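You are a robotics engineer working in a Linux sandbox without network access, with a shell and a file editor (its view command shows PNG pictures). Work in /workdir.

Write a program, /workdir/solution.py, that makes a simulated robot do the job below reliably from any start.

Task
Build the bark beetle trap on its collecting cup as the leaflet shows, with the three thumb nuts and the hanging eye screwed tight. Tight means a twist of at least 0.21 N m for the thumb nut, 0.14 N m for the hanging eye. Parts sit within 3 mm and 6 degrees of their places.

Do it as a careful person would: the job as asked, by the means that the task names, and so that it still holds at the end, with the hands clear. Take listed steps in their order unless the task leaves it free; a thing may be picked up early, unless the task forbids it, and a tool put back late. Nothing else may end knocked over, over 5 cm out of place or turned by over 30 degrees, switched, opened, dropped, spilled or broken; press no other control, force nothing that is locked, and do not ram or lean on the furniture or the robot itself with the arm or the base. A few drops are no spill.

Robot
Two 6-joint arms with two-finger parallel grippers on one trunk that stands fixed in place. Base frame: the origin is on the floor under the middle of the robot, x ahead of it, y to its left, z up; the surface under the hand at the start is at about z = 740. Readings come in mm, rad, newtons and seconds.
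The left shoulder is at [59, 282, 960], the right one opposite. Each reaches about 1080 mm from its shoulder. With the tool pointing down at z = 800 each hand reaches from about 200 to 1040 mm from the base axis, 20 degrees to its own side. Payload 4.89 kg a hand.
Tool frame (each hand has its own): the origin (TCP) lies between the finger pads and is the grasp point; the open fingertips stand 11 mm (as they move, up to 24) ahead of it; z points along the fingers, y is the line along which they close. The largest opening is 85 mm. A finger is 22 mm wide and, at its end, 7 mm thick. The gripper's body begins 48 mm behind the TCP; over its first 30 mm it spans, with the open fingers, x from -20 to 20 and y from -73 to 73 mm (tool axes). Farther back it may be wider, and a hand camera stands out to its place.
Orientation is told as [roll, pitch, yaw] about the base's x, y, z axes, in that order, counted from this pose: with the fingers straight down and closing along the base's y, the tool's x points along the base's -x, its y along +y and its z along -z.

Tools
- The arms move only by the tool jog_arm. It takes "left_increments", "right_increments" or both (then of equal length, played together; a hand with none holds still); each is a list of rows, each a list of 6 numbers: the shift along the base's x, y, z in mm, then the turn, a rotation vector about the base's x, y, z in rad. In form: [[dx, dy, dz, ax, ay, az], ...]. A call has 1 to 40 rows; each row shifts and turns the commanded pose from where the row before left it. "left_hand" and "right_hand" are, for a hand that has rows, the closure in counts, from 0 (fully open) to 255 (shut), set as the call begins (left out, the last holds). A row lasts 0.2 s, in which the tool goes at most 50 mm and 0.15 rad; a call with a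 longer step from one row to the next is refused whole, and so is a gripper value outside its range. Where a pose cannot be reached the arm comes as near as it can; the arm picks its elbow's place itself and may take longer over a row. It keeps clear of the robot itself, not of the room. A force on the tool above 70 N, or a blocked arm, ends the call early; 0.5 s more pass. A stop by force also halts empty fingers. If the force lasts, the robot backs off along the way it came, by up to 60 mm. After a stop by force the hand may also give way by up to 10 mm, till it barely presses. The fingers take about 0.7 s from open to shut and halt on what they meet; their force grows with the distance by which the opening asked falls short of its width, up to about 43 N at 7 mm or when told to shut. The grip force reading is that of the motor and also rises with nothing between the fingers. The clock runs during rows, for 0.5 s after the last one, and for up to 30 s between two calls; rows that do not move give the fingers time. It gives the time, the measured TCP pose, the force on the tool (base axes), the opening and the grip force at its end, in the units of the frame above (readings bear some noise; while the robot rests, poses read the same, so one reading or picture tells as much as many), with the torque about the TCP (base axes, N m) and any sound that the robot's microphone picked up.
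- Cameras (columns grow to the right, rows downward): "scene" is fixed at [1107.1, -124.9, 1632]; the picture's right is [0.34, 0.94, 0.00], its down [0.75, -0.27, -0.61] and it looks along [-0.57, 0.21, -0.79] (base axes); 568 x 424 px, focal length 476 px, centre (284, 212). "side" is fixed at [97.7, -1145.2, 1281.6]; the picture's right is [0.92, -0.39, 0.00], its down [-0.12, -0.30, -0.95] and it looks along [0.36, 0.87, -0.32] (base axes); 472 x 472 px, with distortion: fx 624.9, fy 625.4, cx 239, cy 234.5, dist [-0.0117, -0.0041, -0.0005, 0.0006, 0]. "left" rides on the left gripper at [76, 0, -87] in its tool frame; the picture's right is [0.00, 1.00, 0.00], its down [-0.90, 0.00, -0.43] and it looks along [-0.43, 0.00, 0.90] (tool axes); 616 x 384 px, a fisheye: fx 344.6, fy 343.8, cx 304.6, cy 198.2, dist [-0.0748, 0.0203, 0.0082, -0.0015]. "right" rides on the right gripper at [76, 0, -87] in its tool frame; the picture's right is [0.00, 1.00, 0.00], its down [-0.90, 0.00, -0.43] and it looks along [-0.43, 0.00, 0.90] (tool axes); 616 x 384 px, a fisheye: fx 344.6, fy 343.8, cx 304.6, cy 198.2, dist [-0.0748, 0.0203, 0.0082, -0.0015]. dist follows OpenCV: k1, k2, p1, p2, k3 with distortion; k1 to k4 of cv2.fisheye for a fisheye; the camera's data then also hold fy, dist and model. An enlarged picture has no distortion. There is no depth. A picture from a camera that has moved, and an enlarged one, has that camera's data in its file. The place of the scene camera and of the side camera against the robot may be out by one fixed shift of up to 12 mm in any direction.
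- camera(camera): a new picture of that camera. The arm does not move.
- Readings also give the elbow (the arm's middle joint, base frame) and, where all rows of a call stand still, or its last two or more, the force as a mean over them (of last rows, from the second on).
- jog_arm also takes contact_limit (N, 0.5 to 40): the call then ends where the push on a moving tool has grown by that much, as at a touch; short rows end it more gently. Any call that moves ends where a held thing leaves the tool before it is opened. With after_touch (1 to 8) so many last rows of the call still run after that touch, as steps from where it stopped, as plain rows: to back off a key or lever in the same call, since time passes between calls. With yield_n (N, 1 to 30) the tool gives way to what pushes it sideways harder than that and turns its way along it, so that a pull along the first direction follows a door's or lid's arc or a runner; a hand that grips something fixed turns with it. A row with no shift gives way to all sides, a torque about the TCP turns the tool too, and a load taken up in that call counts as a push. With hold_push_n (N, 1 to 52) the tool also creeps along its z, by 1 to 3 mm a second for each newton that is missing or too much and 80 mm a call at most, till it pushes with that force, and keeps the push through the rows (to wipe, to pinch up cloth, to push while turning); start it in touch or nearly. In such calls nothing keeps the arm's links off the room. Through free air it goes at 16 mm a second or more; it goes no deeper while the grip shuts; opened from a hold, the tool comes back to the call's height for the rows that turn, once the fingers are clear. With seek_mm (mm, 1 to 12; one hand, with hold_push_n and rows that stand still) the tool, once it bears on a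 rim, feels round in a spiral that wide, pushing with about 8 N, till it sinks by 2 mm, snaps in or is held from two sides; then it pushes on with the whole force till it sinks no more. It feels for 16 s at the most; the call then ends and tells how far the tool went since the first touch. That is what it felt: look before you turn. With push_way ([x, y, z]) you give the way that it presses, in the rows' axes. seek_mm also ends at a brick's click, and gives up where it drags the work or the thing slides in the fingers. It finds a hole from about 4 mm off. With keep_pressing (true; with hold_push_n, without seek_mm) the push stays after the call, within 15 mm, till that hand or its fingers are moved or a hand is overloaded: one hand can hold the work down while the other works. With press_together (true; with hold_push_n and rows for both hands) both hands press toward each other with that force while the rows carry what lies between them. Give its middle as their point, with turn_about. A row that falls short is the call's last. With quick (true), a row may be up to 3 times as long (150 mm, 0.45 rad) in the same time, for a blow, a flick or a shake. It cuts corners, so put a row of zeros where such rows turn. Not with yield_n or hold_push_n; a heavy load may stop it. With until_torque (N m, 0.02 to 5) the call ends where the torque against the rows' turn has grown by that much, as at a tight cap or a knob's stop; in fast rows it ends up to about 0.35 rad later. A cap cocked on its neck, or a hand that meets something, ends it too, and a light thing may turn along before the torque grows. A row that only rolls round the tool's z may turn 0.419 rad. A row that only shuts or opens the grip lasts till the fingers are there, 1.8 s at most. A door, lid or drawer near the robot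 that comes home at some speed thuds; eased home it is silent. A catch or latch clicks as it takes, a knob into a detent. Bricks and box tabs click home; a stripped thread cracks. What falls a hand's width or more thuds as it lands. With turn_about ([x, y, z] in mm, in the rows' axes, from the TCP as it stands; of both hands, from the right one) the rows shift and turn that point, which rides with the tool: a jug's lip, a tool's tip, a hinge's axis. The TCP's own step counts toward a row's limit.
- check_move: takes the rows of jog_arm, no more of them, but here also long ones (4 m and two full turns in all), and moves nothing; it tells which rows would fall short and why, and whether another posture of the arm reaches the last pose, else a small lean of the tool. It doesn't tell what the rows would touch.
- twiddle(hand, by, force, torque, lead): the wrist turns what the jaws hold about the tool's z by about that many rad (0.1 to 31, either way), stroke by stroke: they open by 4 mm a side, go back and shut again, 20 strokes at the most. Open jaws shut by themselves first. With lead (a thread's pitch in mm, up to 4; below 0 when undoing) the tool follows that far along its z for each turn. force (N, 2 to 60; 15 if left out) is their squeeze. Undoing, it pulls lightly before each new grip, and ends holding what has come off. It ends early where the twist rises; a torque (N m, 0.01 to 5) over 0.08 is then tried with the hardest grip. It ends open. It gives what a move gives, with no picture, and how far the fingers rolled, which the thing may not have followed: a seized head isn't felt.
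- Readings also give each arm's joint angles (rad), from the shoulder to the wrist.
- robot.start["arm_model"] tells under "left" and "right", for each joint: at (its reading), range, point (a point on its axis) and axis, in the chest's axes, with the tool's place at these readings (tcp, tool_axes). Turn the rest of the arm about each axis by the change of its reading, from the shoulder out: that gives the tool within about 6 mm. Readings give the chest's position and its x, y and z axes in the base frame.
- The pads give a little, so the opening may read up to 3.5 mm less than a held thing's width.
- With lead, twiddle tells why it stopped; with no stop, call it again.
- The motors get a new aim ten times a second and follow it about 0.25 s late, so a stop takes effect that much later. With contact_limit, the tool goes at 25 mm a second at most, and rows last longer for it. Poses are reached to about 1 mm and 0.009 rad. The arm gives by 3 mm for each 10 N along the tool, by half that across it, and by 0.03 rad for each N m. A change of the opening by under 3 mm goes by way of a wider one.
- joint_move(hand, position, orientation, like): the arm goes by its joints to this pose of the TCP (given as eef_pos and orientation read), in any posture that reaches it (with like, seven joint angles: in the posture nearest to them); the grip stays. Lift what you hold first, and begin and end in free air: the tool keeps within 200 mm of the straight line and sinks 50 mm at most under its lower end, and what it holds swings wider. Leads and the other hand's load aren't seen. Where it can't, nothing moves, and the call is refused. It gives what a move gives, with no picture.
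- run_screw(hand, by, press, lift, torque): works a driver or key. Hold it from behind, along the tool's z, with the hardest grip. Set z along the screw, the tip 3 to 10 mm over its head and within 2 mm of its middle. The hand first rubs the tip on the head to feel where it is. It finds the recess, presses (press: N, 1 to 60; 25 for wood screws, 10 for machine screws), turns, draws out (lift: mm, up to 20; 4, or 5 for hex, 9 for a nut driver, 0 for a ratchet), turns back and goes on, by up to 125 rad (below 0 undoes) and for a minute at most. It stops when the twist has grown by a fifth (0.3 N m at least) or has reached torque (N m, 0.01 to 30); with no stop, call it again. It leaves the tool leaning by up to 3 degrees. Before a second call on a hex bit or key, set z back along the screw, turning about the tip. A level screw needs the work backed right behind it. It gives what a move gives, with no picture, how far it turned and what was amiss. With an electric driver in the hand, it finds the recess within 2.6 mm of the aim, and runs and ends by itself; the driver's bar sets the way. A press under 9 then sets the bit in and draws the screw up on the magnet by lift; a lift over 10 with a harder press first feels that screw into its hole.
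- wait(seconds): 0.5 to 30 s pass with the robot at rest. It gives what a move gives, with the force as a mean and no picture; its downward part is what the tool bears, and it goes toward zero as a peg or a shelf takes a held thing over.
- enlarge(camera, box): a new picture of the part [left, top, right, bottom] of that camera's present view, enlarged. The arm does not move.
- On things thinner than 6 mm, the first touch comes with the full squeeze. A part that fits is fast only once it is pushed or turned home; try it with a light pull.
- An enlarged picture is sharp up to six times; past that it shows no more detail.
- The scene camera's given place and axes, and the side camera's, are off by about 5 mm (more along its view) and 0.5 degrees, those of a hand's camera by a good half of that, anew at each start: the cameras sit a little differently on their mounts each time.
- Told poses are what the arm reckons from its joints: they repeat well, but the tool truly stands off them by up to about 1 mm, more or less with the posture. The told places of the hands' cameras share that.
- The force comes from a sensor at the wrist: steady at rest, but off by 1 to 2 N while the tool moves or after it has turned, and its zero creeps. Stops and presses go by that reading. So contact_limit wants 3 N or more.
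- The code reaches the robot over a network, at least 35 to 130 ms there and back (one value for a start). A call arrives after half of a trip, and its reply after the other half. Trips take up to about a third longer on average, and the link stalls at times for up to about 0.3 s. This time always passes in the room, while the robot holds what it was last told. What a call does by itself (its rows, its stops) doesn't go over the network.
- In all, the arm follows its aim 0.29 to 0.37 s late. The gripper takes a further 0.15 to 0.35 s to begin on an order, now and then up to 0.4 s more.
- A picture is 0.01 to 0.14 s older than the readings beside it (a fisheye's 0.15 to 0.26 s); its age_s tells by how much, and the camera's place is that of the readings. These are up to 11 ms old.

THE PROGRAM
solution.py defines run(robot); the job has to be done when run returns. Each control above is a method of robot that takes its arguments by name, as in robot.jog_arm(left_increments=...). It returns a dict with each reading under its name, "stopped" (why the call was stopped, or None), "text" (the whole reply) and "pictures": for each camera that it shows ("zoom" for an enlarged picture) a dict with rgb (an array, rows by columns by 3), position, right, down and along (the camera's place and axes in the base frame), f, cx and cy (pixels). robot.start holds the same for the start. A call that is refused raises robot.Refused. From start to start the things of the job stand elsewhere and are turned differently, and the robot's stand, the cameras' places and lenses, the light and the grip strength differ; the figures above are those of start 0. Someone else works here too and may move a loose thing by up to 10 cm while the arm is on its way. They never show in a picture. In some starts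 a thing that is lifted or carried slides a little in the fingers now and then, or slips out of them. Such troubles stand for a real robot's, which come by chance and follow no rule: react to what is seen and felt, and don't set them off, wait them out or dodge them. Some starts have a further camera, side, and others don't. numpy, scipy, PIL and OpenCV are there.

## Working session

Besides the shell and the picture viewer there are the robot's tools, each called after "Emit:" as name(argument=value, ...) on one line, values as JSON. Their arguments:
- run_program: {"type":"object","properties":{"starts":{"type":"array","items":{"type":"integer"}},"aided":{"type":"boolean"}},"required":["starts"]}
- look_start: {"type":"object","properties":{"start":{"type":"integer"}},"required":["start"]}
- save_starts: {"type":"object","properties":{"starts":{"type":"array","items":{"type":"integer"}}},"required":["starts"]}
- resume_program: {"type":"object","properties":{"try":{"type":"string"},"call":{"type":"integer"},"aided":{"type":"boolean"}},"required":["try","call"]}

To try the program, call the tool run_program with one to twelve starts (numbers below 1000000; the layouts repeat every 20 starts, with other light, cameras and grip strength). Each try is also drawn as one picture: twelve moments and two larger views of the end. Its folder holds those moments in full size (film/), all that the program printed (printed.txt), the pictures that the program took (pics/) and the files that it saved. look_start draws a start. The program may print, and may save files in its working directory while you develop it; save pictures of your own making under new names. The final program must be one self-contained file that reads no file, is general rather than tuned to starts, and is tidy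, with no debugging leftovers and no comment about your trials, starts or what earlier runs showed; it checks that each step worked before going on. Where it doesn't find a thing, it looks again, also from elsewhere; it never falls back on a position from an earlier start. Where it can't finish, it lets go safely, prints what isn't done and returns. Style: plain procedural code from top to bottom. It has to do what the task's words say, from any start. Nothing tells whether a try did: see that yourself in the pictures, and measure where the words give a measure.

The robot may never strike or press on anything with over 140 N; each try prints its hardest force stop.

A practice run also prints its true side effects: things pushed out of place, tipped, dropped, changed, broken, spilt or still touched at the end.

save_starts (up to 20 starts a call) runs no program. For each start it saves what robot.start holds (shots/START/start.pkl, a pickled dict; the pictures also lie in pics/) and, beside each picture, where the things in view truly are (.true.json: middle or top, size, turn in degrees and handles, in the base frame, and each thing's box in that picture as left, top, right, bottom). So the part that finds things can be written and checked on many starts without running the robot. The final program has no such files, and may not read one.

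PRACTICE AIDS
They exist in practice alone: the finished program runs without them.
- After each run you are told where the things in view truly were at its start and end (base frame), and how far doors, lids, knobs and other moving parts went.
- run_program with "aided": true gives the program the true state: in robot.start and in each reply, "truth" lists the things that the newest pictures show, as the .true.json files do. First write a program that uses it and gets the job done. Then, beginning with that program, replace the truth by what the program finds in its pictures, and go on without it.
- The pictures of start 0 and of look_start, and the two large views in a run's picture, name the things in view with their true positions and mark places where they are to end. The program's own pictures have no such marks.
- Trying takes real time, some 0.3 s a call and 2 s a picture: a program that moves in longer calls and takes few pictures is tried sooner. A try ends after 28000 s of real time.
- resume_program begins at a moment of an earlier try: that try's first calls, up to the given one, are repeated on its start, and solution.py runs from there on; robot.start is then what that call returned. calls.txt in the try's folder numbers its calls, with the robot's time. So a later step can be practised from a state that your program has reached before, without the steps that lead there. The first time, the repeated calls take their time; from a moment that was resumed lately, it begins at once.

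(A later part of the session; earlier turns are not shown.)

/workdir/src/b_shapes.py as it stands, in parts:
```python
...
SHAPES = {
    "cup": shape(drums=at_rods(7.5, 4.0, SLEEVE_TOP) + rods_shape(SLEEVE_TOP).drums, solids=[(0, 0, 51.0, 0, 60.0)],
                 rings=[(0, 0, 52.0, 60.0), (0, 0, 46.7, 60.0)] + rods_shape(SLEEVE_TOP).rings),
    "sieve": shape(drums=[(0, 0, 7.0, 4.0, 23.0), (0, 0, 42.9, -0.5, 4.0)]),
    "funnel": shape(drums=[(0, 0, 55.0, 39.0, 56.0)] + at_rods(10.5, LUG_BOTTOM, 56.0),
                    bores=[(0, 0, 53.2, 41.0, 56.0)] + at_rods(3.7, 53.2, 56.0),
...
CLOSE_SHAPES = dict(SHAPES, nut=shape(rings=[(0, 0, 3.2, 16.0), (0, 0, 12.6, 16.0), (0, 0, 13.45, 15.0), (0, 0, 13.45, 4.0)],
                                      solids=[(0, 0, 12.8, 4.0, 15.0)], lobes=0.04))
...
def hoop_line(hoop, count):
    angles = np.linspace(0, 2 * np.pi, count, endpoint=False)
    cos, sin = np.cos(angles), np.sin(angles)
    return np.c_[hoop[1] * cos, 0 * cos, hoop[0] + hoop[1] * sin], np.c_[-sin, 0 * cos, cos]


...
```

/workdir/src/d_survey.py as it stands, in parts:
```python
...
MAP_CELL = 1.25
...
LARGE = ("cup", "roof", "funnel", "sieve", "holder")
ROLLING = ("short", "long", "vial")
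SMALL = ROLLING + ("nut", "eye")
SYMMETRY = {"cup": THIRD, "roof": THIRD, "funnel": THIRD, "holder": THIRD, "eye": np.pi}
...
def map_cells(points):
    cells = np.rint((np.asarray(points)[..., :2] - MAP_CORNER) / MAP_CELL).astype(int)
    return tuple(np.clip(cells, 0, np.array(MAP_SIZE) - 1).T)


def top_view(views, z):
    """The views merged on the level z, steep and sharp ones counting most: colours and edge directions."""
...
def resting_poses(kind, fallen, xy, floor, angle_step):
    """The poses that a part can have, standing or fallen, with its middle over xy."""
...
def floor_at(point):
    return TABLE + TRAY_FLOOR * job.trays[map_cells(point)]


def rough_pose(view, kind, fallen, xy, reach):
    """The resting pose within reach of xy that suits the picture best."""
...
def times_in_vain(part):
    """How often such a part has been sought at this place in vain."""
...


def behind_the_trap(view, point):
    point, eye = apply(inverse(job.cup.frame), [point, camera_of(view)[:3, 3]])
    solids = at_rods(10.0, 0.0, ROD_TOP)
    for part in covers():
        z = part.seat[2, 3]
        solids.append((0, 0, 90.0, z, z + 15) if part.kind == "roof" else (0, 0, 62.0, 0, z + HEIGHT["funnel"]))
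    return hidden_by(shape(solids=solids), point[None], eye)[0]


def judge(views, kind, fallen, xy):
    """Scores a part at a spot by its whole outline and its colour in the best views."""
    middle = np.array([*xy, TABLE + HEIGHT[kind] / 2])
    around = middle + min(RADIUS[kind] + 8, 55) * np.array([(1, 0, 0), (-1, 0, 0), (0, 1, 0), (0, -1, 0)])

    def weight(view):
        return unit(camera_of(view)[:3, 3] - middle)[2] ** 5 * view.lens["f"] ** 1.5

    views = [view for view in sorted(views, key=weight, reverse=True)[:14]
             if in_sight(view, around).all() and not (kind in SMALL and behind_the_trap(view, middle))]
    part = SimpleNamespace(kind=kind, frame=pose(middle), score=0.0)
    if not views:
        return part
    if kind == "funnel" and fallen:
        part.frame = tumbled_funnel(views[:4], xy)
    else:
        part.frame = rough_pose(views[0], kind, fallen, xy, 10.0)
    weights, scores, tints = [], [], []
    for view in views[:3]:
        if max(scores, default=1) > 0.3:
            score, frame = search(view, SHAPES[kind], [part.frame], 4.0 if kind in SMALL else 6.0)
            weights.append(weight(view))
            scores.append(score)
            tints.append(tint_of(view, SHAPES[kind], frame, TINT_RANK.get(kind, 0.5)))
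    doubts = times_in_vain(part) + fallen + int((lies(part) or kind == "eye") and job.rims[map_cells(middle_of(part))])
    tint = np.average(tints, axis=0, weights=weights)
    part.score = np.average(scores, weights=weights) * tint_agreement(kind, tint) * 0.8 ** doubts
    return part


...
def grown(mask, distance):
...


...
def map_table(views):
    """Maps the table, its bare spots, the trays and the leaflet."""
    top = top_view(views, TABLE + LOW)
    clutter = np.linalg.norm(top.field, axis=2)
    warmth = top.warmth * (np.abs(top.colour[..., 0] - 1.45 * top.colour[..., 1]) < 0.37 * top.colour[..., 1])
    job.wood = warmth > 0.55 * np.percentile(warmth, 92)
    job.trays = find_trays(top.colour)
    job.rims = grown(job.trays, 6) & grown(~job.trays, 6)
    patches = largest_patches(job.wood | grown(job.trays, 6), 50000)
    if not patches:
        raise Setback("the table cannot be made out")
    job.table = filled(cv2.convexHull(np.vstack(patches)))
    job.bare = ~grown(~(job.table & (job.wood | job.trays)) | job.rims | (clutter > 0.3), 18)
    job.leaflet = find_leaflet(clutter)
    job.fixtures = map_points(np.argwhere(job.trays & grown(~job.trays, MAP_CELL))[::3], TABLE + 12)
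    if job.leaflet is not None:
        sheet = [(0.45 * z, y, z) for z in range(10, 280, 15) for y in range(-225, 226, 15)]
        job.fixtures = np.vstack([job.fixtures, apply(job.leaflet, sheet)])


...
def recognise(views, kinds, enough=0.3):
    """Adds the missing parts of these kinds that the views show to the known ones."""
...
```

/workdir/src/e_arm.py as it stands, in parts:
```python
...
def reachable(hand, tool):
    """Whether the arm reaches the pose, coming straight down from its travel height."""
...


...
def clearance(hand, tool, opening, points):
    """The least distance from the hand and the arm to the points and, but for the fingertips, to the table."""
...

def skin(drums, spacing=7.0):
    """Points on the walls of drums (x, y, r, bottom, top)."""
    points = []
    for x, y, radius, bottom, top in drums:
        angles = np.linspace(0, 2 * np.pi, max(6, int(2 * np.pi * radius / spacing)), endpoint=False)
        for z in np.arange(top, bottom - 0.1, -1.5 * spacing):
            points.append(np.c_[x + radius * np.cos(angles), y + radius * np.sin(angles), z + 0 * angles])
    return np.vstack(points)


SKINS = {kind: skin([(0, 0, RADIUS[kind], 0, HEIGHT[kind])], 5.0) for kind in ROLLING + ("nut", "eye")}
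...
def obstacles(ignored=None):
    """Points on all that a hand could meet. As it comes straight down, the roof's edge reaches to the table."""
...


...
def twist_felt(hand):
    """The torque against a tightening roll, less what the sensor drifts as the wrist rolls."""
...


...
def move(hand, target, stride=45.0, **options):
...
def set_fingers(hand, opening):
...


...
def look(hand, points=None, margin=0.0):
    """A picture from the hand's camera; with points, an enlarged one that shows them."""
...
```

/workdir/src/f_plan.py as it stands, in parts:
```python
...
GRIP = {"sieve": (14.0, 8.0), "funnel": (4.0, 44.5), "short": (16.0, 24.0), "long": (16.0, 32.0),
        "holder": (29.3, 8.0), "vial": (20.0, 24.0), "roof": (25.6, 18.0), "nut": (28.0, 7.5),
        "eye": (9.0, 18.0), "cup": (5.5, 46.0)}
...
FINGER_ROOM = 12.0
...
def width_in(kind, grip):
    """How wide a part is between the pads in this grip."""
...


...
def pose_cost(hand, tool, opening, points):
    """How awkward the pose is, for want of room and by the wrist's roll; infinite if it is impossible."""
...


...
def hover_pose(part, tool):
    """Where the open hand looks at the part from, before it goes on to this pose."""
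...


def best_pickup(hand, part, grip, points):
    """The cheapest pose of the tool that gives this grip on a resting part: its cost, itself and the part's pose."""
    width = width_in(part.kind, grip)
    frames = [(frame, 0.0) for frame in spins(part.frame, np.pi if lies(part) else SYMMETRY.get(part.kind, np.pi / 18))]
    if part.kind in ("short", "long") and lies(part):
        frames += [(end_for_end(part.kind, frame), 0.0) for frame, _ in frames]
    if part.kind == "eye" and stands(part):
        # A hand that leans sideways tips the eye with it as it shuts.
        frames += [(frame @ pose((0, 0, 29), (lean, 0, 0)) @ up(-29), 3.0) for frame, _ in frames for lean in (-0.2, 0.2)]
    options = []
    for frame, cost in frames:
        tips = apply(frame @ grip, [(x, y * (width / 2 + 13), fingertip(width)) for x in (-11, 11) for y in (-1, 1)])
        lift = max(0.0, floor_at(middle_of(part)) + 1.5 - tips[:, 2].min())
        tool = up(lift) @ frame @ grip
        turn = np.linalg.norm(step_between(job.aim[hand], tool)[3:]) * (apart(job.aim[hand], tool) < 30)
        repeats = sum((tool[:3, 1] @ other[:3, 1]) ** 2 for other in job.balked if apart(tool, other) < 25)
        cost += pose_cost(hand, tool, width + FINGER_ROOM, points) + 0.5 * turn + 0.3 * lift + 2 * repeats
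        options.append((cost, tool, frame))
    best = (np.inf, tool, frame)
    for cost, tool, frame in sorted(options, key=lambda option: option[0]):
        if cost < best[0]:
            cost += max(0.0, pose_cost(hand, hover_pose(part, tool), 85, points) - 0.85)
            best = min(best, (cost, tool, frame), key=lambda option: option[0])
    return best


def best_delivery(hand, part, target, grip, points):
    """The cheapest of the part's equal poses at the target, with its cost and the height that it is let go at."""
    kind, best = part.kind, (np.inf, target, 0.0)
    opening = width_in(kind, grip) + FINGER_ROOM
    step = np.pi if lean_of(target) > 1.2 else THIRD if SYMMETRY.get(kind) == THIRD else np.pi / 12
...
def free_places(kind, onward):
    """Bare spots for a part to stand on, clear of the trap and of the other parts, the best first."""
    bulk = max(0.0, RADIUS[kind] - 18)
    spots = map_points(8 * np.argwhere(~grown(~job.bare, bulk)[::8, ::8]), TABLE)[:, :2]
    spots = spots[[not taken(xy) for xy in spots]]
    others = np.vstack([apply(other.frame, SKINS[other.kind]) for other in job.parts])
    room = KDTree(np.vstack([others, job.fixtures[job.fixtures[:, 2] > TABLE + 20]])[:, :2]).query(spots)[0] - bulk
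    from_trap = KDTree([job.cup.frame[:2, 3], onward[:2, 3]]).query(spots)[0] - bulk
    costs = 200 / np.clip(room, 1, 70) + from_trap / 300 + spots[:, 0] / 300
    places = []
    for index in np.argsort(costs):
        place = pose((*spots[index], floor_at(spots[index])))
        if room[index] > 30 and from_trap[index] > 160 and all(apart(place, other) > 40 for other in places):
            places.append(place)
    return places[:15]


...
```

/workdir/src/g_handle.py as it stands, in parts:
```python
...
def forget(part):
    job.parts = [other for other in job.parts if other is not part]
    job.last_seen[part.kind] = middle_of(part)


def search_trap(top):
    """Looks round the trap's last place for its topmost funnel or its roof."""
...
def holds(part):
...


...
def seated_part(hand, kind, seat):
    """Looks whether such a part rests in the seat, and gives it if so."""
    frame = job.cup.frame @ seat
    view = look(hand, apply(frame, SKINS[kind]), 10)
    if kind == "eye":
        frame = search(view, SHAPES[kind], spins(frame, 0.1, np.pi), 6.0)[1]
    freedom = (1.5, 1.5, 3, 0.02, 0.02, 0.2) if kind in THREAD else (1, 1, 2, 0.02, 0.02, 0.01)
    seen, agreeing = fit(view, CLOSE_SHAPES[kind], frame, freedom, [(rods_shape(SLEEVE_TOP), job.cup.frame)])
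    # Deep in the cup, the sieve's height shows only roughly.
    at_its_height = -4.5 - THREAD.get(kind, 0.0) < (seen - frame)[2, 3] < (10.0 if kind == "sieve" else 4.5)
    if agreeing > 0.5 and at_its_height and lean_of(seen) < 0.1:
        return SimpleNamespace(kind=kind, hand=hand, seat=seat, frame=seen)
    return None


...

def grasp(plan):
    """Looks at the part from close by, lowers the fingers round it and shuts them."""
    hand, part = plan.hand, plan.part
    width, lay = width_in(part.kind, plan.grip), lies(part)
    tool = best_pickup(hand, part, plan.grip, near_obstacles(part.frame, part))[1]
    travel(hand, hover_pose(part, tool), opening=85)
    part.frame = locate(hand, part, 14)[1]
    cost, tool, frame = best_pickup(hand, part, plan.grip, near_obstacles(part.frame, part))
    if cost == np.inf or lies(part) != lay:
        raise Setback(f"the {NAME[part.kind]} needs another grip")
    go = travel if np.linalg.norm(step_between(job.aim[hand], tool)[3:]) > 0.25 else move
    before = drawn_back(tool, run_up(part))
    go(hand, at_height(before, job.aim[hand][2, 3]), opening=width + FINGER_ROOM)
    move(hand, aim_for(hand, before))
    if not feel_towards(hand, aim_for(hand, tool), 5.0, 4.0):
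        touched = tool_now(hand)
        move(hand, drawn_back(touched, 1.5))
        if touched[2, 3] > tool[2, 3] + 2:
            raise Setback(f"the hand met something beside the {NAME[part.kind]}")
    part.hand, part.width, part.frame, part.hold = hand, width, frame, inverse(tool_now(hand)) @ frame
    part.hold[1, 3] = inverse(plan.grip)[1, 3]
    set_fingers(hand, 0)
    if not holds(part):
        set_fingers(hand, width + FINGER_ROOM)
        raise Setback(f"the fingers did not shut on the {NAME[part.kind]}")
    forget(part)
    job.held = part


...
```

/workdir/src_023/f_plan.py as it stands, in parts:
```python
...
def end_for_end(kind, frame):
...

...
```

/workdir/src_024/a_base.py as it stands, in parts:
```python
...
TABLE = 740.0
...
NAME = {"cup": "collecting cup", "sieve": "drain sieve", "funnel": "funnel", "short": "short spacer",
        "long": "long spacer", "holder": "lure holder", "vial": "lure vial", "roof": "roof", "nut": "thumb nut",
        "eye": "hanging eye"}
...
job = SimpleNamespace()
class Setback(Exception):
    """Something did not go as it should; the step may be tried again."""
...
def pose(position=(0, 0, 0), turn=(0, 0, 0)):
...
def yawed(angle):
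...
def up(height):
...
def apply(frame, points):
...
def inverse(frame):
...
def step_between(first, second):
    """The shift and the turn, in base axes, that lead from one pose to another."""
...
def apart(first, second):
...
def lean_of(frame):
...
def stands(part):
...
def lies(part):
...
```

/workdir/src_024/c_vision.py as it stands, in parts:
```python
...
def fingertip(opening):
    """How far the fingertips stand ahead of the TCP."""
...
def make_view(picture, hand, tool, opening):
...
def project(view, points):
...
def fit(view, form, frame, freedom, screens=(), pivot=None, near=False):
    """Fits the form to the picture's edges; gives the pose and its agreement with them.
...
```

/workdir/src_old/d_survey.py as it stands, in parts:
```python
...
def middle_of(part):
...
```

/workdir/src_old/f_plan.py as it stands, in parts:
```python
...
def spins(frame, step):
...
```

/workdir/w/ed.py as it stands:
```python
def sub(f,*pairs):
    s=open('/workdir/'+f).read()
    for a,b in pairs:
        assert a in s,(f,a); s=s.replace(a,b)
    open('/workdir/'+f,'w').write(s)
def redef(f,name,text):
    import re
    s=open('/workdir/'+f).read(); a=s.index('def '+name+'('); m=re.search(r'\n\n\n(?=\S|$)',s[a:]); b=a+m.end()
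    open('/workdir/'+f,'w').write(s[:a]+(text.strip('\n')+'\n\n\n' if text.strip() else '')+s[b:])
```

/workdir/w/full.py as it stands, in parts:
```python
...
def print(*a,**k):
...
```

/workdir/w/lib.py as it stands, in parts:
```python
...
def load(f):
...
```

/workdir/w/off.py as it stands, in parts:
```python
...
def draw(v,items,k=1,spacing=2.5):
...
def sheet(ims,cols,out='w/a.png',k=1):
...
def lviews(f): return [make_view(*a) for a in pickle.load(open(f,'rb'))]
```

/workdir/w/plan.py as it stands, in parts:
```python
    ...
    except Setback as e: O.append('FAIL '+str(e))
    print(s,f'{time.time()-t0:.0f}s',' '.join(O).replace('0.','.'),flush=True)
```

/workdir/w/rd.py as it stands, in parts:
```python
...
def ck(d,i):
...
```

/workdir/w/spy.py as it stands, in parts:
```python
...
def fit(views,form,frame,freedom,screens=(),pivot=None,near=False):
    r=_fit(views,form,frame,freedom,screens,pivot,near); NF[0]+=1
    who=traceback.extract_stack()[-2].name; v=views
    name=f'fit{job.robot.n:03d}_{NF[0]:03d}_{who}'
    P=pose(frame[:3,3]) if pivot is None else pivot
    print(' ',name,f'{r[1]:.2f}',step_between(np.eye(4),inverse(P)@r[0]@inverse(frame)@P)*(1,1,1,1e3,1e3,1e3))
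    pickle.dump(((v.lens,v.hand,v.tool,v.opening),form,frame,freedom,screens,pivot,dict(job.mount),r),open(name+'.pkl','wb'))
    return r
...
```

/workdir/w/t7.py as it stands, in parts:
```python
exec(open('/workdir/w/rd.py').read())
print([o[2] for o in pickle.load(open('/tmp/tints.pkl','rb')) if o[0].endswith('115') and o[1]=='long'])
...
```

View /workdir/w/a.png

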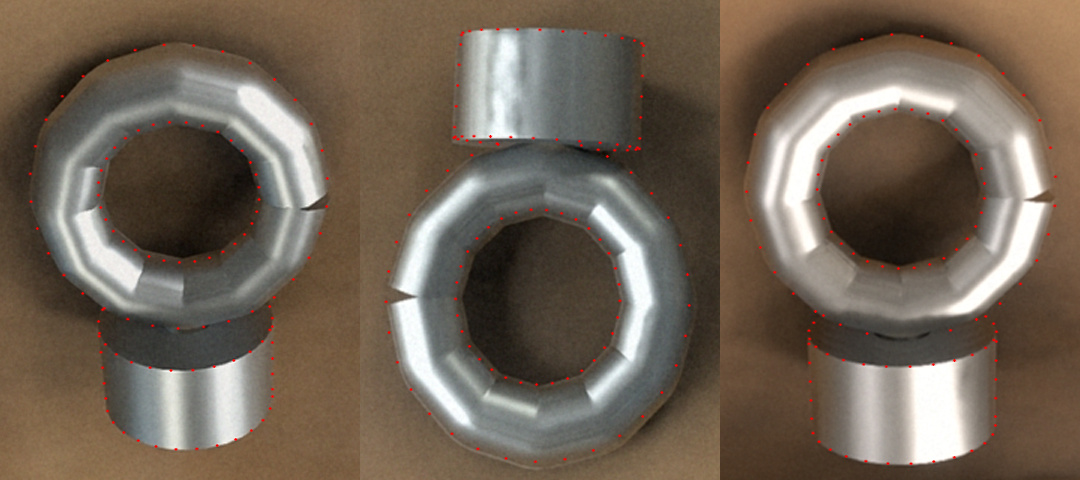

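```bash
cd /workdir && cp -r src src_026 && for d in runs/02[346]*; do grep seated $d/trace.txt | tail -1 | awk '{printf "%s ",$2}'; done; echo; cat > w/t.py <<'E'
import sys; sys.path.insert(0,'w')
from ed import *
sub('src/b_shapes.py',
("""    return np.c_[hoop[1] * cos, 0 * cos, hoop[0] + hoop[1] * sin], np.c_[-sin, 0 * cos, cos]""",
"""    radii = hoop[1] + 0.19 * np.cos(12 * angles)  # It has twelve corners.
    return np.c_[radii * cos, 0 * cos, hoop[0] + radii * sin], np.c_[-sin, 0 * cos, cos]"""))
sub('src/e_arm.py',
("""def skin(drums""",'''def between_pads(tool, opening, points):
    """Whether the fingers would catch any of the points as they shut."""
    local = apply(inverse(tool @ up(fingertip(opening) - 19)), points)
    return bool(np.all(np.abs(local) < (12, opening / 2, 20), axis=1).any())


def skin(drums'''))
redef('src/f_plan.py','best_pickup','''
def best_pickup(hand, part, grip, points):
    """The cheapest pose of the tool that gives this grip on a resting part: its cost, itself and the part's pose."""
    width = width_in(part.kind, grip)
    frames = spins(part.frame, np.pi if lies(part) else SYMMETRY.get(part.kind, np.pi / 18))
    if part.kind in ("short", "long") and lies(part):
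        frames += [end_for_end(part.kind, frame) for frame in frames]
    ways = [(frame, grip, 0.0) for frame in frames]
    if part.kind == "eye" and stands(part):
        # A hand that leans sideways tips the eye with it as it shuts.
        ways += [(frame @ pose((0, 0, 29), (lean, 0, 0)) @ up(-29), grip, 3.0) for frame in frames for lean in (-0.2, 0.2)]
    if part.kind == "nut":
        # Beside a tray's rim, the pads may have to stand a little off the nut's middle.
        ways += [(frame, grip @ pose((aside, 0, 0)), 0.7) for frame in frames for aside in (-4, 4)]
    options = []
    for frame, held, cost in ways:
        tips = apply(frame @ held, [(x, y * (width / 2 + 13), fingertip(width)) for x in (-11, 11) for y in (-1, 1)])
        lift = max(0.0, floor_at(middle_of(part)) + 1.5 - tips[:, 2].min())
        tool = up(lift) @ frame @ held
        turn = np.linalg.norm(step_between(job.aim[hand], tool)[3:]) * (apart(job.aim[hand], tool) < 30)
        repeats = sum((tool[:3, 1] @ other[:3, 1]) ** 2 for other in job.balked if apart(tool, other) < 25)
        cost += pose_cost(hand, tool, width + FINGER_ROOM, points) + 0.5 * turn + 0.3 * lift + 2 * repeats
        options.append((cost, tool, frame))
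    best = (np.inf, tool, frame)
    for cost, tool, frame in sorted(options, key=lambda option: option[0]):
        if cost < best[0] and not between_pads(tool, width + FINGER_ROOM, points):
            cost += max(0.0, pose_cost(hand, hover_pose(part, tool), 85, points) - 0.85)
            best = min(best, (cost, tool, frame), key=lambda option: option[0])
    return best
''')
sub('src/f_plan.py',
("""    costs = 200 / np.clip(room, 1, 70) + from_trap / 300 + spots[:, 0] / 300
""","""    costs = 200 / np.clip(np.minimum(room, job.inland[map_cells(spots)]), 1, 70) + from_trap / 300 + spots[:, 0] / 300
"""))
sub('src/d_survey.py',
("""    job.bare = ~grown(""","""    job.inland = cv2.distanceTransform(np.pad(np.uint8(job.table), 1), cv2.DIST_L2, 5)[1:-1, 1:-1] * MAP_CELL
    job.bare = ~grown("""),
('''    """Maps the table, its bare spots, the trays and the leaflet."""''','''    """Maps the table, the distance from its edge, its bare spots, the trays and the leaflet."""'''))
sub('src/g_handle.py',
("""    set_fingers(hand, 0)
    if not holds(part):
        set_fingers(hand, width + FINGER_ROOM)
        raise Setback(f"the fingers did not shut on the {NAME[part.kind]}")
    forget(part)
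    job.held = part
""","""    twist = twist_felt(hand)
    set_fingers(hand, 0)
    if not holds(part) or abs(twist_felt(hand) - twist) > 0.25:
        set_fingers(hand, width + FINGER_ROOM)
        raise Setback(f"the fingers did not shut on the {NAME[part.kind]} alone")
    forget(part)
    job.held = part
    if part.kind in SMALL:
        lift_inland(part)
"""),
("""def grasp(plan):""",'''def lift_inland(part):
    """Lifts a part from beside the table's edge at a slant, so that it is carried well over the table."""
    hand, points = part.hand, obstacles()
    start = up(70) @ job.aim[hand]
    ends = [pose((x, y, 50)) @ start for x in range(-60, 61, 30) for y in range(-60, 61, 30)]
    for end in sorted(ends, key=lambda end: 0.3 * apart(start, end) - min(job.inland[map_cells(end[:3, 3])], 100)):
        if apart(start, end) == 0:
            return
        if reachable(hand, end) and min(clearance(hand, tool, part.width + 30, points) for tool in (start, end)) > 20:
            move(hand, start, 35.0)
            return move(hand, end)


def grasp(plan):'''))
E
python3 w/t.py; cat w/eyes.py w/det2.py w/det3.py w/stress.py w/mock.py
```

```text
0.25 0.13 0.27 0.08 0.27 0.08 0.24 0.19 0.22 0.10 0.15 0.09 0.95 0.92 0.13 0.95 0.65 0.92 0.95 0.93 0.93 0.94 0.89 0.94 0.91 0.95 0.93 0.15 0.33 0.98 0.96 0.95 0.28 0.94 0.89 
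# approximate eye places from montage px
P={0:(279,181),1:(667,151),2:(1063,215),3:(1446,245),4:(1824,95),5:(329,487),6:(574,552),7:(982,717),8:(1450,514),9:(1810,460),10:(242,978),11:(630,924),12:(989,1099),13:(1462,967),14:(1827,879),15:(332,1419),16:(537,1351),17:(941,1469),18:(1431,1326),19:(1693,1326)}
EYE={}
for s,(u,v) in P.items():
    c=u/.62-614*(s%5)+380; r=v/.62-620*(s//5)+40
    EYE[s]=map_points([(679-r,1023-c)],0)[0,:2]
S=open('/workdir/w/S').read().split()
exec(open('/workdir/w/off.py').read())
_j=judge
def judge(*a):
    C.append(_j(*a)); return C[-1]
for d in sys.argv[1:]:
    t0=time.time(); C=[]
    views=lviews((glob.glob(d+'/survey.pkl')+sorted(glob.glob(d+'/views*.pkl')))[0]); job.last_seen={}; job.parts=[]; job.fitted=[]; job.not_there=[]; job.cup=None
    map_table(views); recognise(views,list(COUNT))
    pickle.dump((vars(job),C,np.uint8(top_view(views,760).colour),time.time()-t0),open(d+'/found.pkl','wb'))
import resource; print(resource.getrusage(0).ru_maxrss)
exec(open('/workdir/w/off.py').read())
import re; exec(open('/workdir/w/eyes.py').read())
ims=[]
for d in sys.argv[2:]:
    s=int(re.search(r'start(\d+)',d)[1])%20
    J,cands,im,dt=pickle.load(open(d+'/found.pkl','rb')); vars(job).update(J); parts=job.parts
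    o=f'{s} {dt:.0f}s'
    for kind in COUNT:
        P=[p for p in parts if p.kind==kind]
        o+=f' {kind[:3]}'
        if len(P)<COUNT[kind]: o+=' MISSING'
        if P: o+=f' {min(c.score for c in P):.2f}'[0:]
        for c in P:
            m=middle_of(c)
            t=min(ALLT[str(s)],key=lambda t:np.linalg.norm(t['centre'][:2]-m[:2])); dd=np.linalg.norm(t['centre'][:2]-m[:2])
            ok=kind in t['name'] and dd<(25 if kind in LARGE else 8) if any(kind in t['name'] for t in ALLT[str(s)]) else dd>15 if kind!='eye' else np.linalg.norm(m[:2]-EYE[s])<10
            o+='L'*lies(c)+('' if ok else f' WRONG({m[0]:.0f},{m[1]:.0f})')
        C=sorted([c for c in cands if c.kind==kind and all(apart(c.frame,p.frame)>15 for p in P)],key=lambda c:-c.score)
        if C and C[0].score>.3: o+=f'/{C[0].score:.2f}'
    print(o.replace('0.','.'))
    im=im[...,::-1].copy()
    im[cv2.Canny(np.uint8(job.trays)*255,50,100)>0]=(255,0,255); im[cv2.Canny(np.uint8(job.table)*255,50,100)>0]=(255,255,0); im[cv2.Canny(np.uint8(job.bare)*255,50,100)>0]=(0,255,0); leaflet=job.fixtures[-18*31:]
    if len(leaflet): cv2.line(im,*[tuple(int(x) for x in map_cells(leaflet[i])[::-1]) for i in(0,30)],(0,0,255),2)
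    im=im[::-1,::-1].copy()
    for p in parts:
        r,c=map_cells(middle_of(p)); cv2.putText(im,p.kind[:3],(int(MAP_SIZE[1]-c+12),int(MAP_SIZE[0]-r)),0,.55,(0,255,255) if p.kind!='eye' else (0,0,255),1+(p.kind=='eye'))
    im=im[40:-20,380:-30].copy(); cv2.putText(im,str(s),(5,30),0,1,(0,255,0),2)
    ims.append(im)
sheet(ims,5,k=float(sys.argv[1]))
import sys; A=sys.argv[1:]; sys.argv[1:]=[]
exec(open('/workdir/w/plan.py').read())
for seed in map(int,A):
  for s in range(20):
    loadj(s); R=np.random.default_rng(seed*100+s)
    for p in job.parts: p.frame=stepped(p.frame,np.r_[R.normal(0,1.5,2),0,0,0,R.normal(0,.08 if p.kind=='eye' else .02)])
    job.fixtures=job.fixtures.copy(); job.fixtures[-18*31:,0]+=R.normal(0,5); job.fixtures[:-18*31,:2]+=R.normal(0,2,2)
    try:
        for kind,seat in leaflet_steps(): install(kind,seat)
    except Setback as e: O.append('FAIL '+str(e))
    import re
    print(seed,s,*[o for o in O if 'FAIL' in o or 'NOCUP' in o or re.search(r'[\[(][3-9]\.',o)],flush=True)
exec(open('/workdir/w/off.py').read()); exec(open('/workdir/w/eyes.py').read())
class R:
    class Refused(Exception): pass
    def __init__(s):
        s.t={h:tool_pose((470,SIDE[h]*500,1100)) for h in HANDS}; s.o={h:85 for h in HANDS}; s.n=0; s.rows=0; s.m=0; s.p=0
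    def rd(s,st=None):
        d={'stopped':st,'time':s.rows*.2}
        for h in HANDS:
            d[h+'_eef_pos']=s.t[h][:3,3].tolist(); d[h+'_orientation']=Rotation.from_matrix((s.t[h]@DOWN)[:3,:3]).as_euler('xyz').tolist()
            d[h+'_opening']=s.o[h]; d[h+'_joint angles']=[-SIDE[h]*arm_posture(h,s.t[h]).roll]; d[h+'_grasp_force']=0; d[h+'_moment']=[0,0,s.m]; d[h+'_ft_force']=[0,0,0]
        return d
    def jog_arm(s,**k):
        s.n+=1
        for h in HANDS:
            if h+'_increments' in k:
                rows=np.array(k[h+'_increments']); assert 0<len(rows)<=40; s.rows+=len(rows)+2.5
                for r in rows:
                    assert np.linalg.norm(r[:3])<=50 and (np.linalg.norm(r[3:])<=.15 or not r[:3].any() and np.linalg.norm(r[3:])<.419),r
                    s.t[h]=stepped(s.t[h],r)
                    if not (arm_posture(h,s.t[h]).reaches or abs(arm_posture(h,s.t[h]).roll)>2.89): print('unreach',h,s.t[h][:3,3])
                if h+'_hand' in k: s.o[h]=max(85*(1-k[h+'_hand']/255),W[0]-1); s.m=0
                elif len(rows)==1: s.m+=.1
        return s.rd('tq' if k.get('until_torque') and s.n%5==0 else None)
W=[0]
def look(hand,points=None,margin=0):
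    job.robot.p+=1; return SimpleNamespace(opening=job.reading[hand+'_opening'])
import traceback
def fit(view,form,frame,*a,**k):
    if traceback.extract_stack()[-2].name=='centre_on': return up(-.8)@frame,.8
    return frame,.8
def search(v,f,g,r): return .8,g[0]
def locate(hand,part,reach): W[0]=GRIP[part.kind][0]; job.robot.p+=1; return None,part.frame
def take_stock(): pass
def begin(r): job.robot=r; job.reading=r.rd(); job.aim={h:tool_now(h) for h in HANDS}
for s in map(int,sys.argv[1:]):
    J,C,im,dt=pickle.load(open(S[s]+'/found.pkl','rb')); vars(job).update(J); job.held=None; job.last_seen={}; job.drift={h:[0,0,.03,0] for h in HANDS}; r=R(); run(r); print(s,'calls',r.n,'pics',r.p,'t',r.rows*.2)
```

```bash
cd /workdir && cat > w/t.py <<'E'
import sys; sys.path.insert(0,'w')
from ed import *
redef('src/g_handle.py','locate','''
def first_guesses(view, part, fallen, reach):
    """Poses to fit a part from. A fallen eye needs several: it is nearly round, and may be propped on a rim."""
    kind, xy = part.kind, middle_of(part)[:2]
    if fallen and kind == "eye":
        flat = resting_poses(kind, True, xy, floor_at(xy), 0.12)
        groups = np.array_split([frame @ yawed(roll) for roll in (0, -0.55, 0.55) for frame in flat], 36)
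        found = sorted((search(view, SHAPES[kind], group, reach) for group in groups), key=lambda option: -option[0])
        return [frame for _, frame in found[:12]]
    if fallen and kind in LARGE and not stands(part):
        return [search(view, SHAPES[kind], [part.frame], reach, 2.0)[1]]
    return [rough_pose(view, kind, fallen, xy, reach)]


def locate(hand, part, reach):
    """Measures a resting part from where the hand is; gives the view and the part's pose."""
    kind = part.kind
    view = look(hand, apply(part.frame, SKINS[kind]), reach + 10 * (not stands(part)))
    for fallen in (not stands(part), stands(part)):
        enough = 0.45 if kind in LARGE else 0.65 if kind == "eye" and not fallen else 0.55
        freedom = (1.5, 1.5, 2, 0.02, 0.02, 0.03 if kind in LARGE else 0.2 if kind == "nut" else 0.1)
        if fallen and kind not in ROLLING:
            freedom = (3, 3, 4, 0.08, 0.08, 0.08)
        fits = [fit(view, CLOSE_SHAPES[kind], guess, freedom, pivot=pose(apply(guess, (0, 0, GRIP[kind][1] * fallen))))
                for guess in first_guesses(view, part, fallen, reach)]
        frame, agreeing = max(fits, key=lambda option: option[1])
        if agreeing > max(0.35, enough - 0.06 * times_in_vain(part)):
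            part.score = 1.0
            return view, frame
    forget(part)
    job.not_there.append(part)
    raise Setback(f"the {NAME[kind]} is not where it was")
''')
sub('src/g_handle.py',
("""    job.last_seen[part.kind] = middle_of(part)


def search""","""    if part.score > 0.5 or part.kind not in job.last_seen:
        job.last_seen[part.kind] = middle_of(part)


def search"""),
("if agreeing > 0.5 and at_its_height",'if agreeing > (0.6 if kind == "eye" else 0.5) and at_its_height'))
E
python3 w/t.py
cat > w/t1.py <<'E'
exec(open('/workdir/w/rd.py').read())
ims=[]
for a in sys.argv[1:]:
    d,n=a.split(':'); d=sorted(glob.glob('runs/*'+d))[-1][5:]
    ck(d,0); f=sorted(glob.glob(f'runs/{d}/fit{n}*locate.pkl'))[0]
    A,form,frame,freedom,screens,pivot,job.mount,r=pickle.load(open(f,'rb')); v=make_view(*A)
    part=SimpleNamespace(kind='eye',frame=frame); t0=time.time()
    G=first_guesses(v,part,True,14); t1=time.time()
    fits=[fit(v,CLOSE_SHAPES['eye'],g,(3,3,4,.08,.08,.08),pivot=pose(apply(g,(0,0,18)))) for g in G]
    fr,ag=max(fits,key=lambda o:o[1])
    print(a,f'{r[1]:.2f}',np.array([x[1] for x in fits]),f'lean {lean_of(fr):.2f} roll {fr[2,0]:.2f} z {apply(fr,(0,0,6))[2]:.1f} {t1-t0:.1f} {time.time()-t1:.1f}')
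    im=draw(v,[(form,fr)],1); c=(project(v,apply(fr,(0,0,23)))[0]).astype(int); im=im[max(0,c[1]-170):c[1]+170,max(0,c[0]-150):c[0]+150].copy(); cv2.putText(im,f'{a} {ag:.2f}',(3,22),0,.7,(0,255,255),2); ims.append(im)
sheet(ims,5,k=.9)
E
python3 w/t1.py 132:783 132:888 132:1093 130:719 130:735 130:742 106:368 103:423 103:451 132:836 132:941 132:993 127:704 127:720 127:735
```

```text
132:783 0.40 [0.68 0.7  0.54 0.45 0.29 0.31 0.38 0.47 0.44 0.38 0.31 0.37] lean 1.57 roll -0.46 z 747.1 0.9 1.4
132:888 0.48 [0.61 0.7  0.42 0.53 0.3  0.36 0.49 0.31 0.34 0.42 0.47 0.39] lean 1.57 roll -0.46 z 747.1 0.7 1.4
132:1093 0.31 [0.81 0.69 0.82 0.52 0.57 0.81 0.57 0.68 0.33 0.28 0.31 0.3 ] lean 1.55 roll -0.51 z 749.8 0.6 1.3
130:719 0.77 [0.74 0.68 0.68 0.68 0.45 0.43 0.45 0.48 0.69 0.48 0.4  0.48] lean 1.78 roll 0.04 z 754.3 0.8 2.6
130:735 0.70 [0.68 0.46 0.54 0.57 0.57 0.48 0.45 0.53 0.43 0.42 0.64 0.53] lean 1.79 roll 0.02 z 750.6 1.2 2.5
130:742 0.58 [0.59 0.66 0.53 0.67 0.54 0.51 0.56 0.5  0.46 0.46 0.51 0.68] lean 1.79 roll 0.02 z 750.0 1.0 2.2Traceback (most recent call last):
  File "/workdir/w/t1.py", line 5, in <module>
    ck(d,0); f=sorted(glob.glob(f'runs/{d}/fit{n}*locate.pkl'))[0]
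    ~~^^^^^
  File "<string>", line 14, in ck
FileNotFoundError: [Errno 2] No such file or directory: '/workdir/runs/025_start106/ck0.pkl'
```

View /workdir/w/a.png

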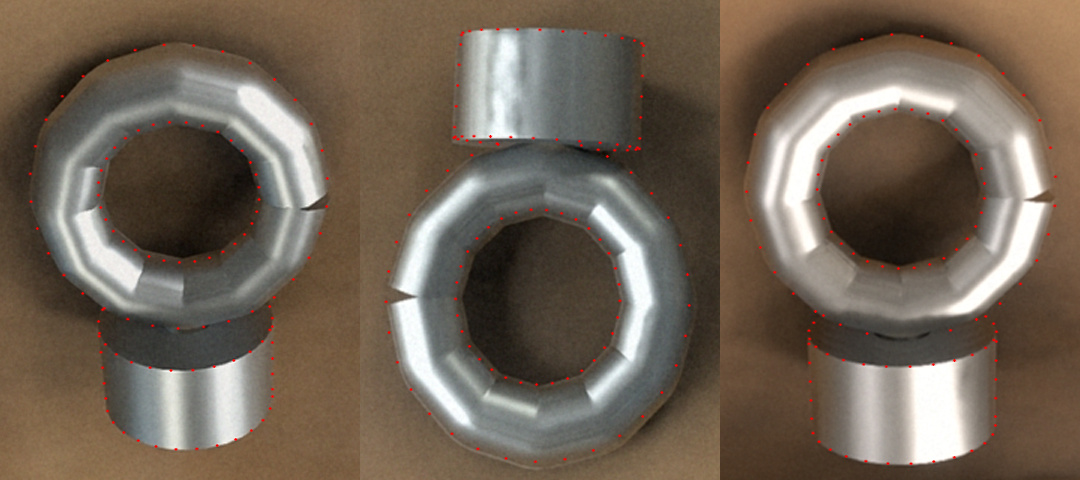

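```bash
cd /workdir && sed -i "s/ck(d,0);/ck(d,sorted(glob.glob(f'runs\/{d}\/ckr*'))[-1].split('ck')[-1][:-4]);/" w/t1.py && python3 w/t1.py 132:783 132:1093 106:368 103:423 103:451 132:836 132:941 132:993 127:704 127:720 && echo ok
```

```text
132:783 0.40 [0.68 0.7  0.54 0.45 0.29 0.31 0.38 0.47 0.44 0.38 0.31 0.37] lean 1.57 roll -0.46 z 747.1 1.0 1.9
132:1093 0.31 [0.81 0.69 0.82 0.52 0.57 0.81 0.57 0.68 0.33 0.28 0.31 0.3 ] lean 1.55 roll -0.51 z 749.8 0.8 1.6
106:368 0.58 [0.62 0.61 0.78 0.74 0.6  0.64 0.49 0.74 0.43 0.55 0.47 0.54] lean 1.78 roll 0.42 z 751.5 0.8 1.8
103:423 0.64 [0.68 0.62 0.43 0.44 0.39 0.42 0.51 0.59 0.39 0.41 0.41 0.41] lean 1.79 roll -0.11 z 750.9 0.8 2.1
103:451 0.65 [0.69 0.64 0.58 0.63 0.69 0.64 0.68 0.69 0.4  0.34 0.4  0.4 ] lean 1.77 roll 0.01 z 754.6 0.8 2.0
132:836 0.37 [0.33 0.31 0.31 0.25 0.21 0.22 0.23 0.33 0.24 0.26 0.21 0.22] lean 1.63 roll 0.03 z 753.1 0.7 1.8
132:941 0.44 [0.28 0.23 0.24 0.22 0.24 0.27 0.36 0.23 0.24 0.3  0.29 0.36] lean 1.69 roll 0.06 z 750.1 1.0 1.7
132:993 0.49 [0.32 0.28 0.33 0.31 0.33 0.24 0.23 0.22 0.26 0.24 0.27 0.16] lean 1.59 roll 0.05 z 755.7 1.0 2.1
127:704 0.28 [0.28 0.26 0.27 0.32 0.27 0.27 0.24 0.21 0.24 0.25 0.23 0.19] lean 1.56 roll -0.55 z 750.2 1.0 1.9
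127:720 0.57 [0.29 0.31 0.25 0.28 0.3  0.32 0.27 0.25 0.3  0.28 0.29 0.25] lean 1.79 roll -0.09 z 747.6 0.9 1.8
ok
```

View /workdir/w/a.png

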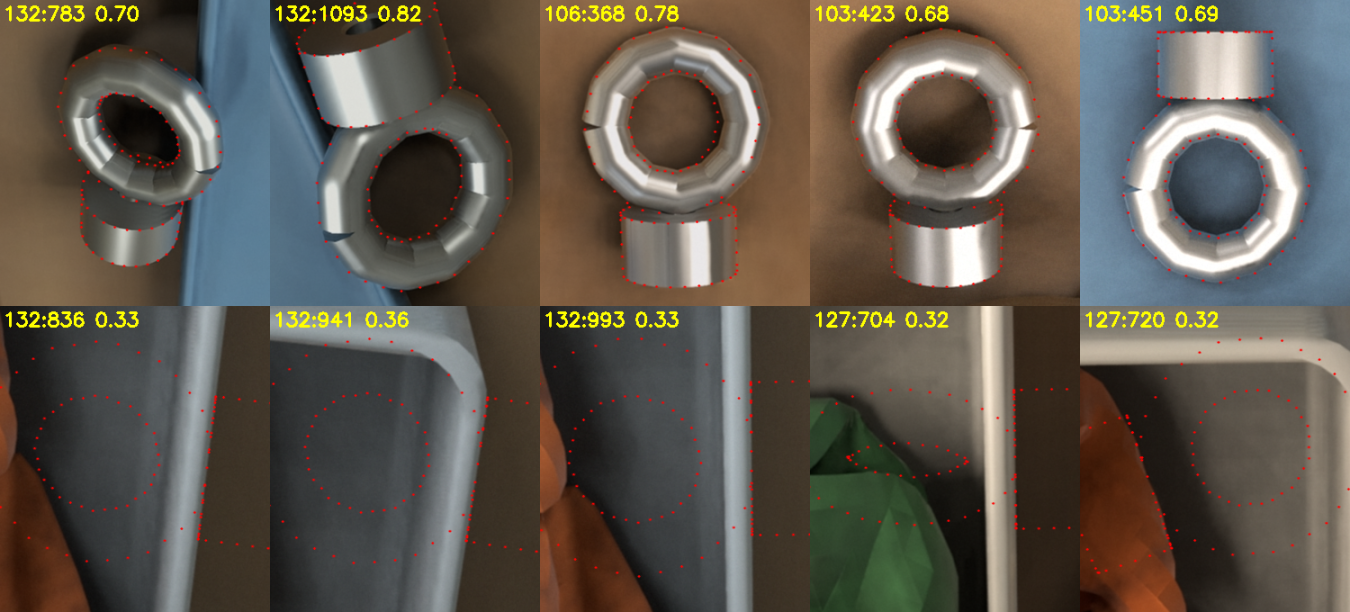

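```bash
cd /workdir && cat > w/t.py <<'E'
import sys; sys.path.insert(0,'w')
from ed import *
sub('src/g_handle.py',("max(fits, key=lambda option: option[1])","max(fits, key=lambda option: option[1] - 0.15 * abs(option[0][2, 0]))"))
sub('src/d_survey.py',
("""    doubts = times_in_vain(part) + fallen + int((lies(part) or kind == "eye") and job.rims[map_cells(middle_of(part))])
""",""),
("0.8 ** doubts","0.8 ** (fallen + doubts(part))"),
("""def behind_the_trap""",'''def doubts(part):
    """What speaks against a find: earlier misses there, a rim that looks like it, a long way from its last place."""
    count = times_in_vain(part) + int(lies(part) != (part.kind == "eye") and job.rims[map_cells(middle_of(part))])
    if part.kind in SMALL and part.kind in job.last_seen:
        count += max(0.0, np.linalg.norm((middle_of(part) - job.last_seen[part.kind])[:2]) - 150) / 250
    return count


def behind_the_trap'''))
E
python3 w/t.py
cat > w/t2.py <<'E'
exec(open('/workdir/w/rd.py').read())
_j=judge
def judge(*a):
    C.append(_j(*a)); C[-1].a=a[2:]; return C[-1]
ims=[]
for a in sys.argv[1:]:
    d,n=a.split(':'); d=sorted(glob.glob('runs/*'+d))[-1][5:]
    f=[f for f in sorted(glob.glob(f'runs/{d}/views???.pkl')) if int(f[-7:-4])>=int(n)][0]
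    ck(d,'r'+f[-7:-4]); views=lviews(f); C=[]; job.not_there=[]; job.parts=[p for p in job.parts if p.kind!='eye']; t0=time.time()
    recognise(views,['eye'],.3)
    for i,c in enumerate(C): c.i=i
    C.sort(key=lambda c:-c.score)
    print(a,f[-7:-4],len(views),job.last_seen['eye'][:2].round(),f'{time.time()-t0:.0f}s',*[f'#{c.i}{"L"*lies(c)}({middle_of(c)[0]:.0f},{middle_of(c)[1]:.0f}){c.score:.2f}' for c in C[:3]])
    im=np.uint8(top_view(views,TABLE+10).colour)[...,::-1].copy()
    for k,c in enumerate(C[:2]): r,q=map_cells(middle_of(c)); cv2.circle(im,(int(q),int(r)),26,(0,255,0) if k==0 else (0,0,255))
    r,q=map_cells(job.last_seen['eye']); im=cv2.getRectSubPix(im,(280,280),(float(q),float(r)))[::-1,::-1].copy(); cv2.putText(im,a,(2,12),0,.5,(0,0,255)); ims.append(im)
sheet(ims,5)
E
python3 w/t2.py 132:780 132:797 130:716 130:763 106:360 107:380 110:380 111:380 115:316 119:358
```

```text
132:780 780 4 [ 381. -233.] 8s #18L(383,-192)0.42 #19L(383,-180)0.34 #1(393,-201)0.28
132:797 797 4 [ 383. -192.] 9s #19L(383,-192)0.42 #1(387,-205)0.32 #7(387,241)0.22
130:716 716 4 [ 630. -272.] 8s #21L(655,-297)0.49 #1(640,-298)0.28 #33L(735,125)0.21
130:763 763 4 [430.  12.] 8s #15L(430,14)0.47 #1(429,12)0.27 #2(644,102)0.26
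106:360 365 4 [ 709. -168.] 9s #13L(735,-107)0.54 #1(706,-91)0.40 #2(721,-115)0.38
107:380 385 28 [ 427. -157.] 14s #21L(386,-134)0.34 #9(379,-133)0.29 #12(421,63)0.25
110:380 388 28 [ 635. -194.] 14s #21L(629,-227)0.37 #13(395,101)0.28 #18(394,289)0.24
111:380 384 28 [ 735. -277.] 14s #15(586,41)0.33 #6(756,-285)0.32 #8(819,-389)0.25
115:316 316 28 [ 501. -465.] 14s #21L(538,-484)0.30 #14(547,-484)0.27 #41L(409,-391)0.23
119:358 370 4 [ 674. -121.] 10s #17L(674,-121)0.47 #18L(672,-119)0.36 #1(688,-115)0.30
```

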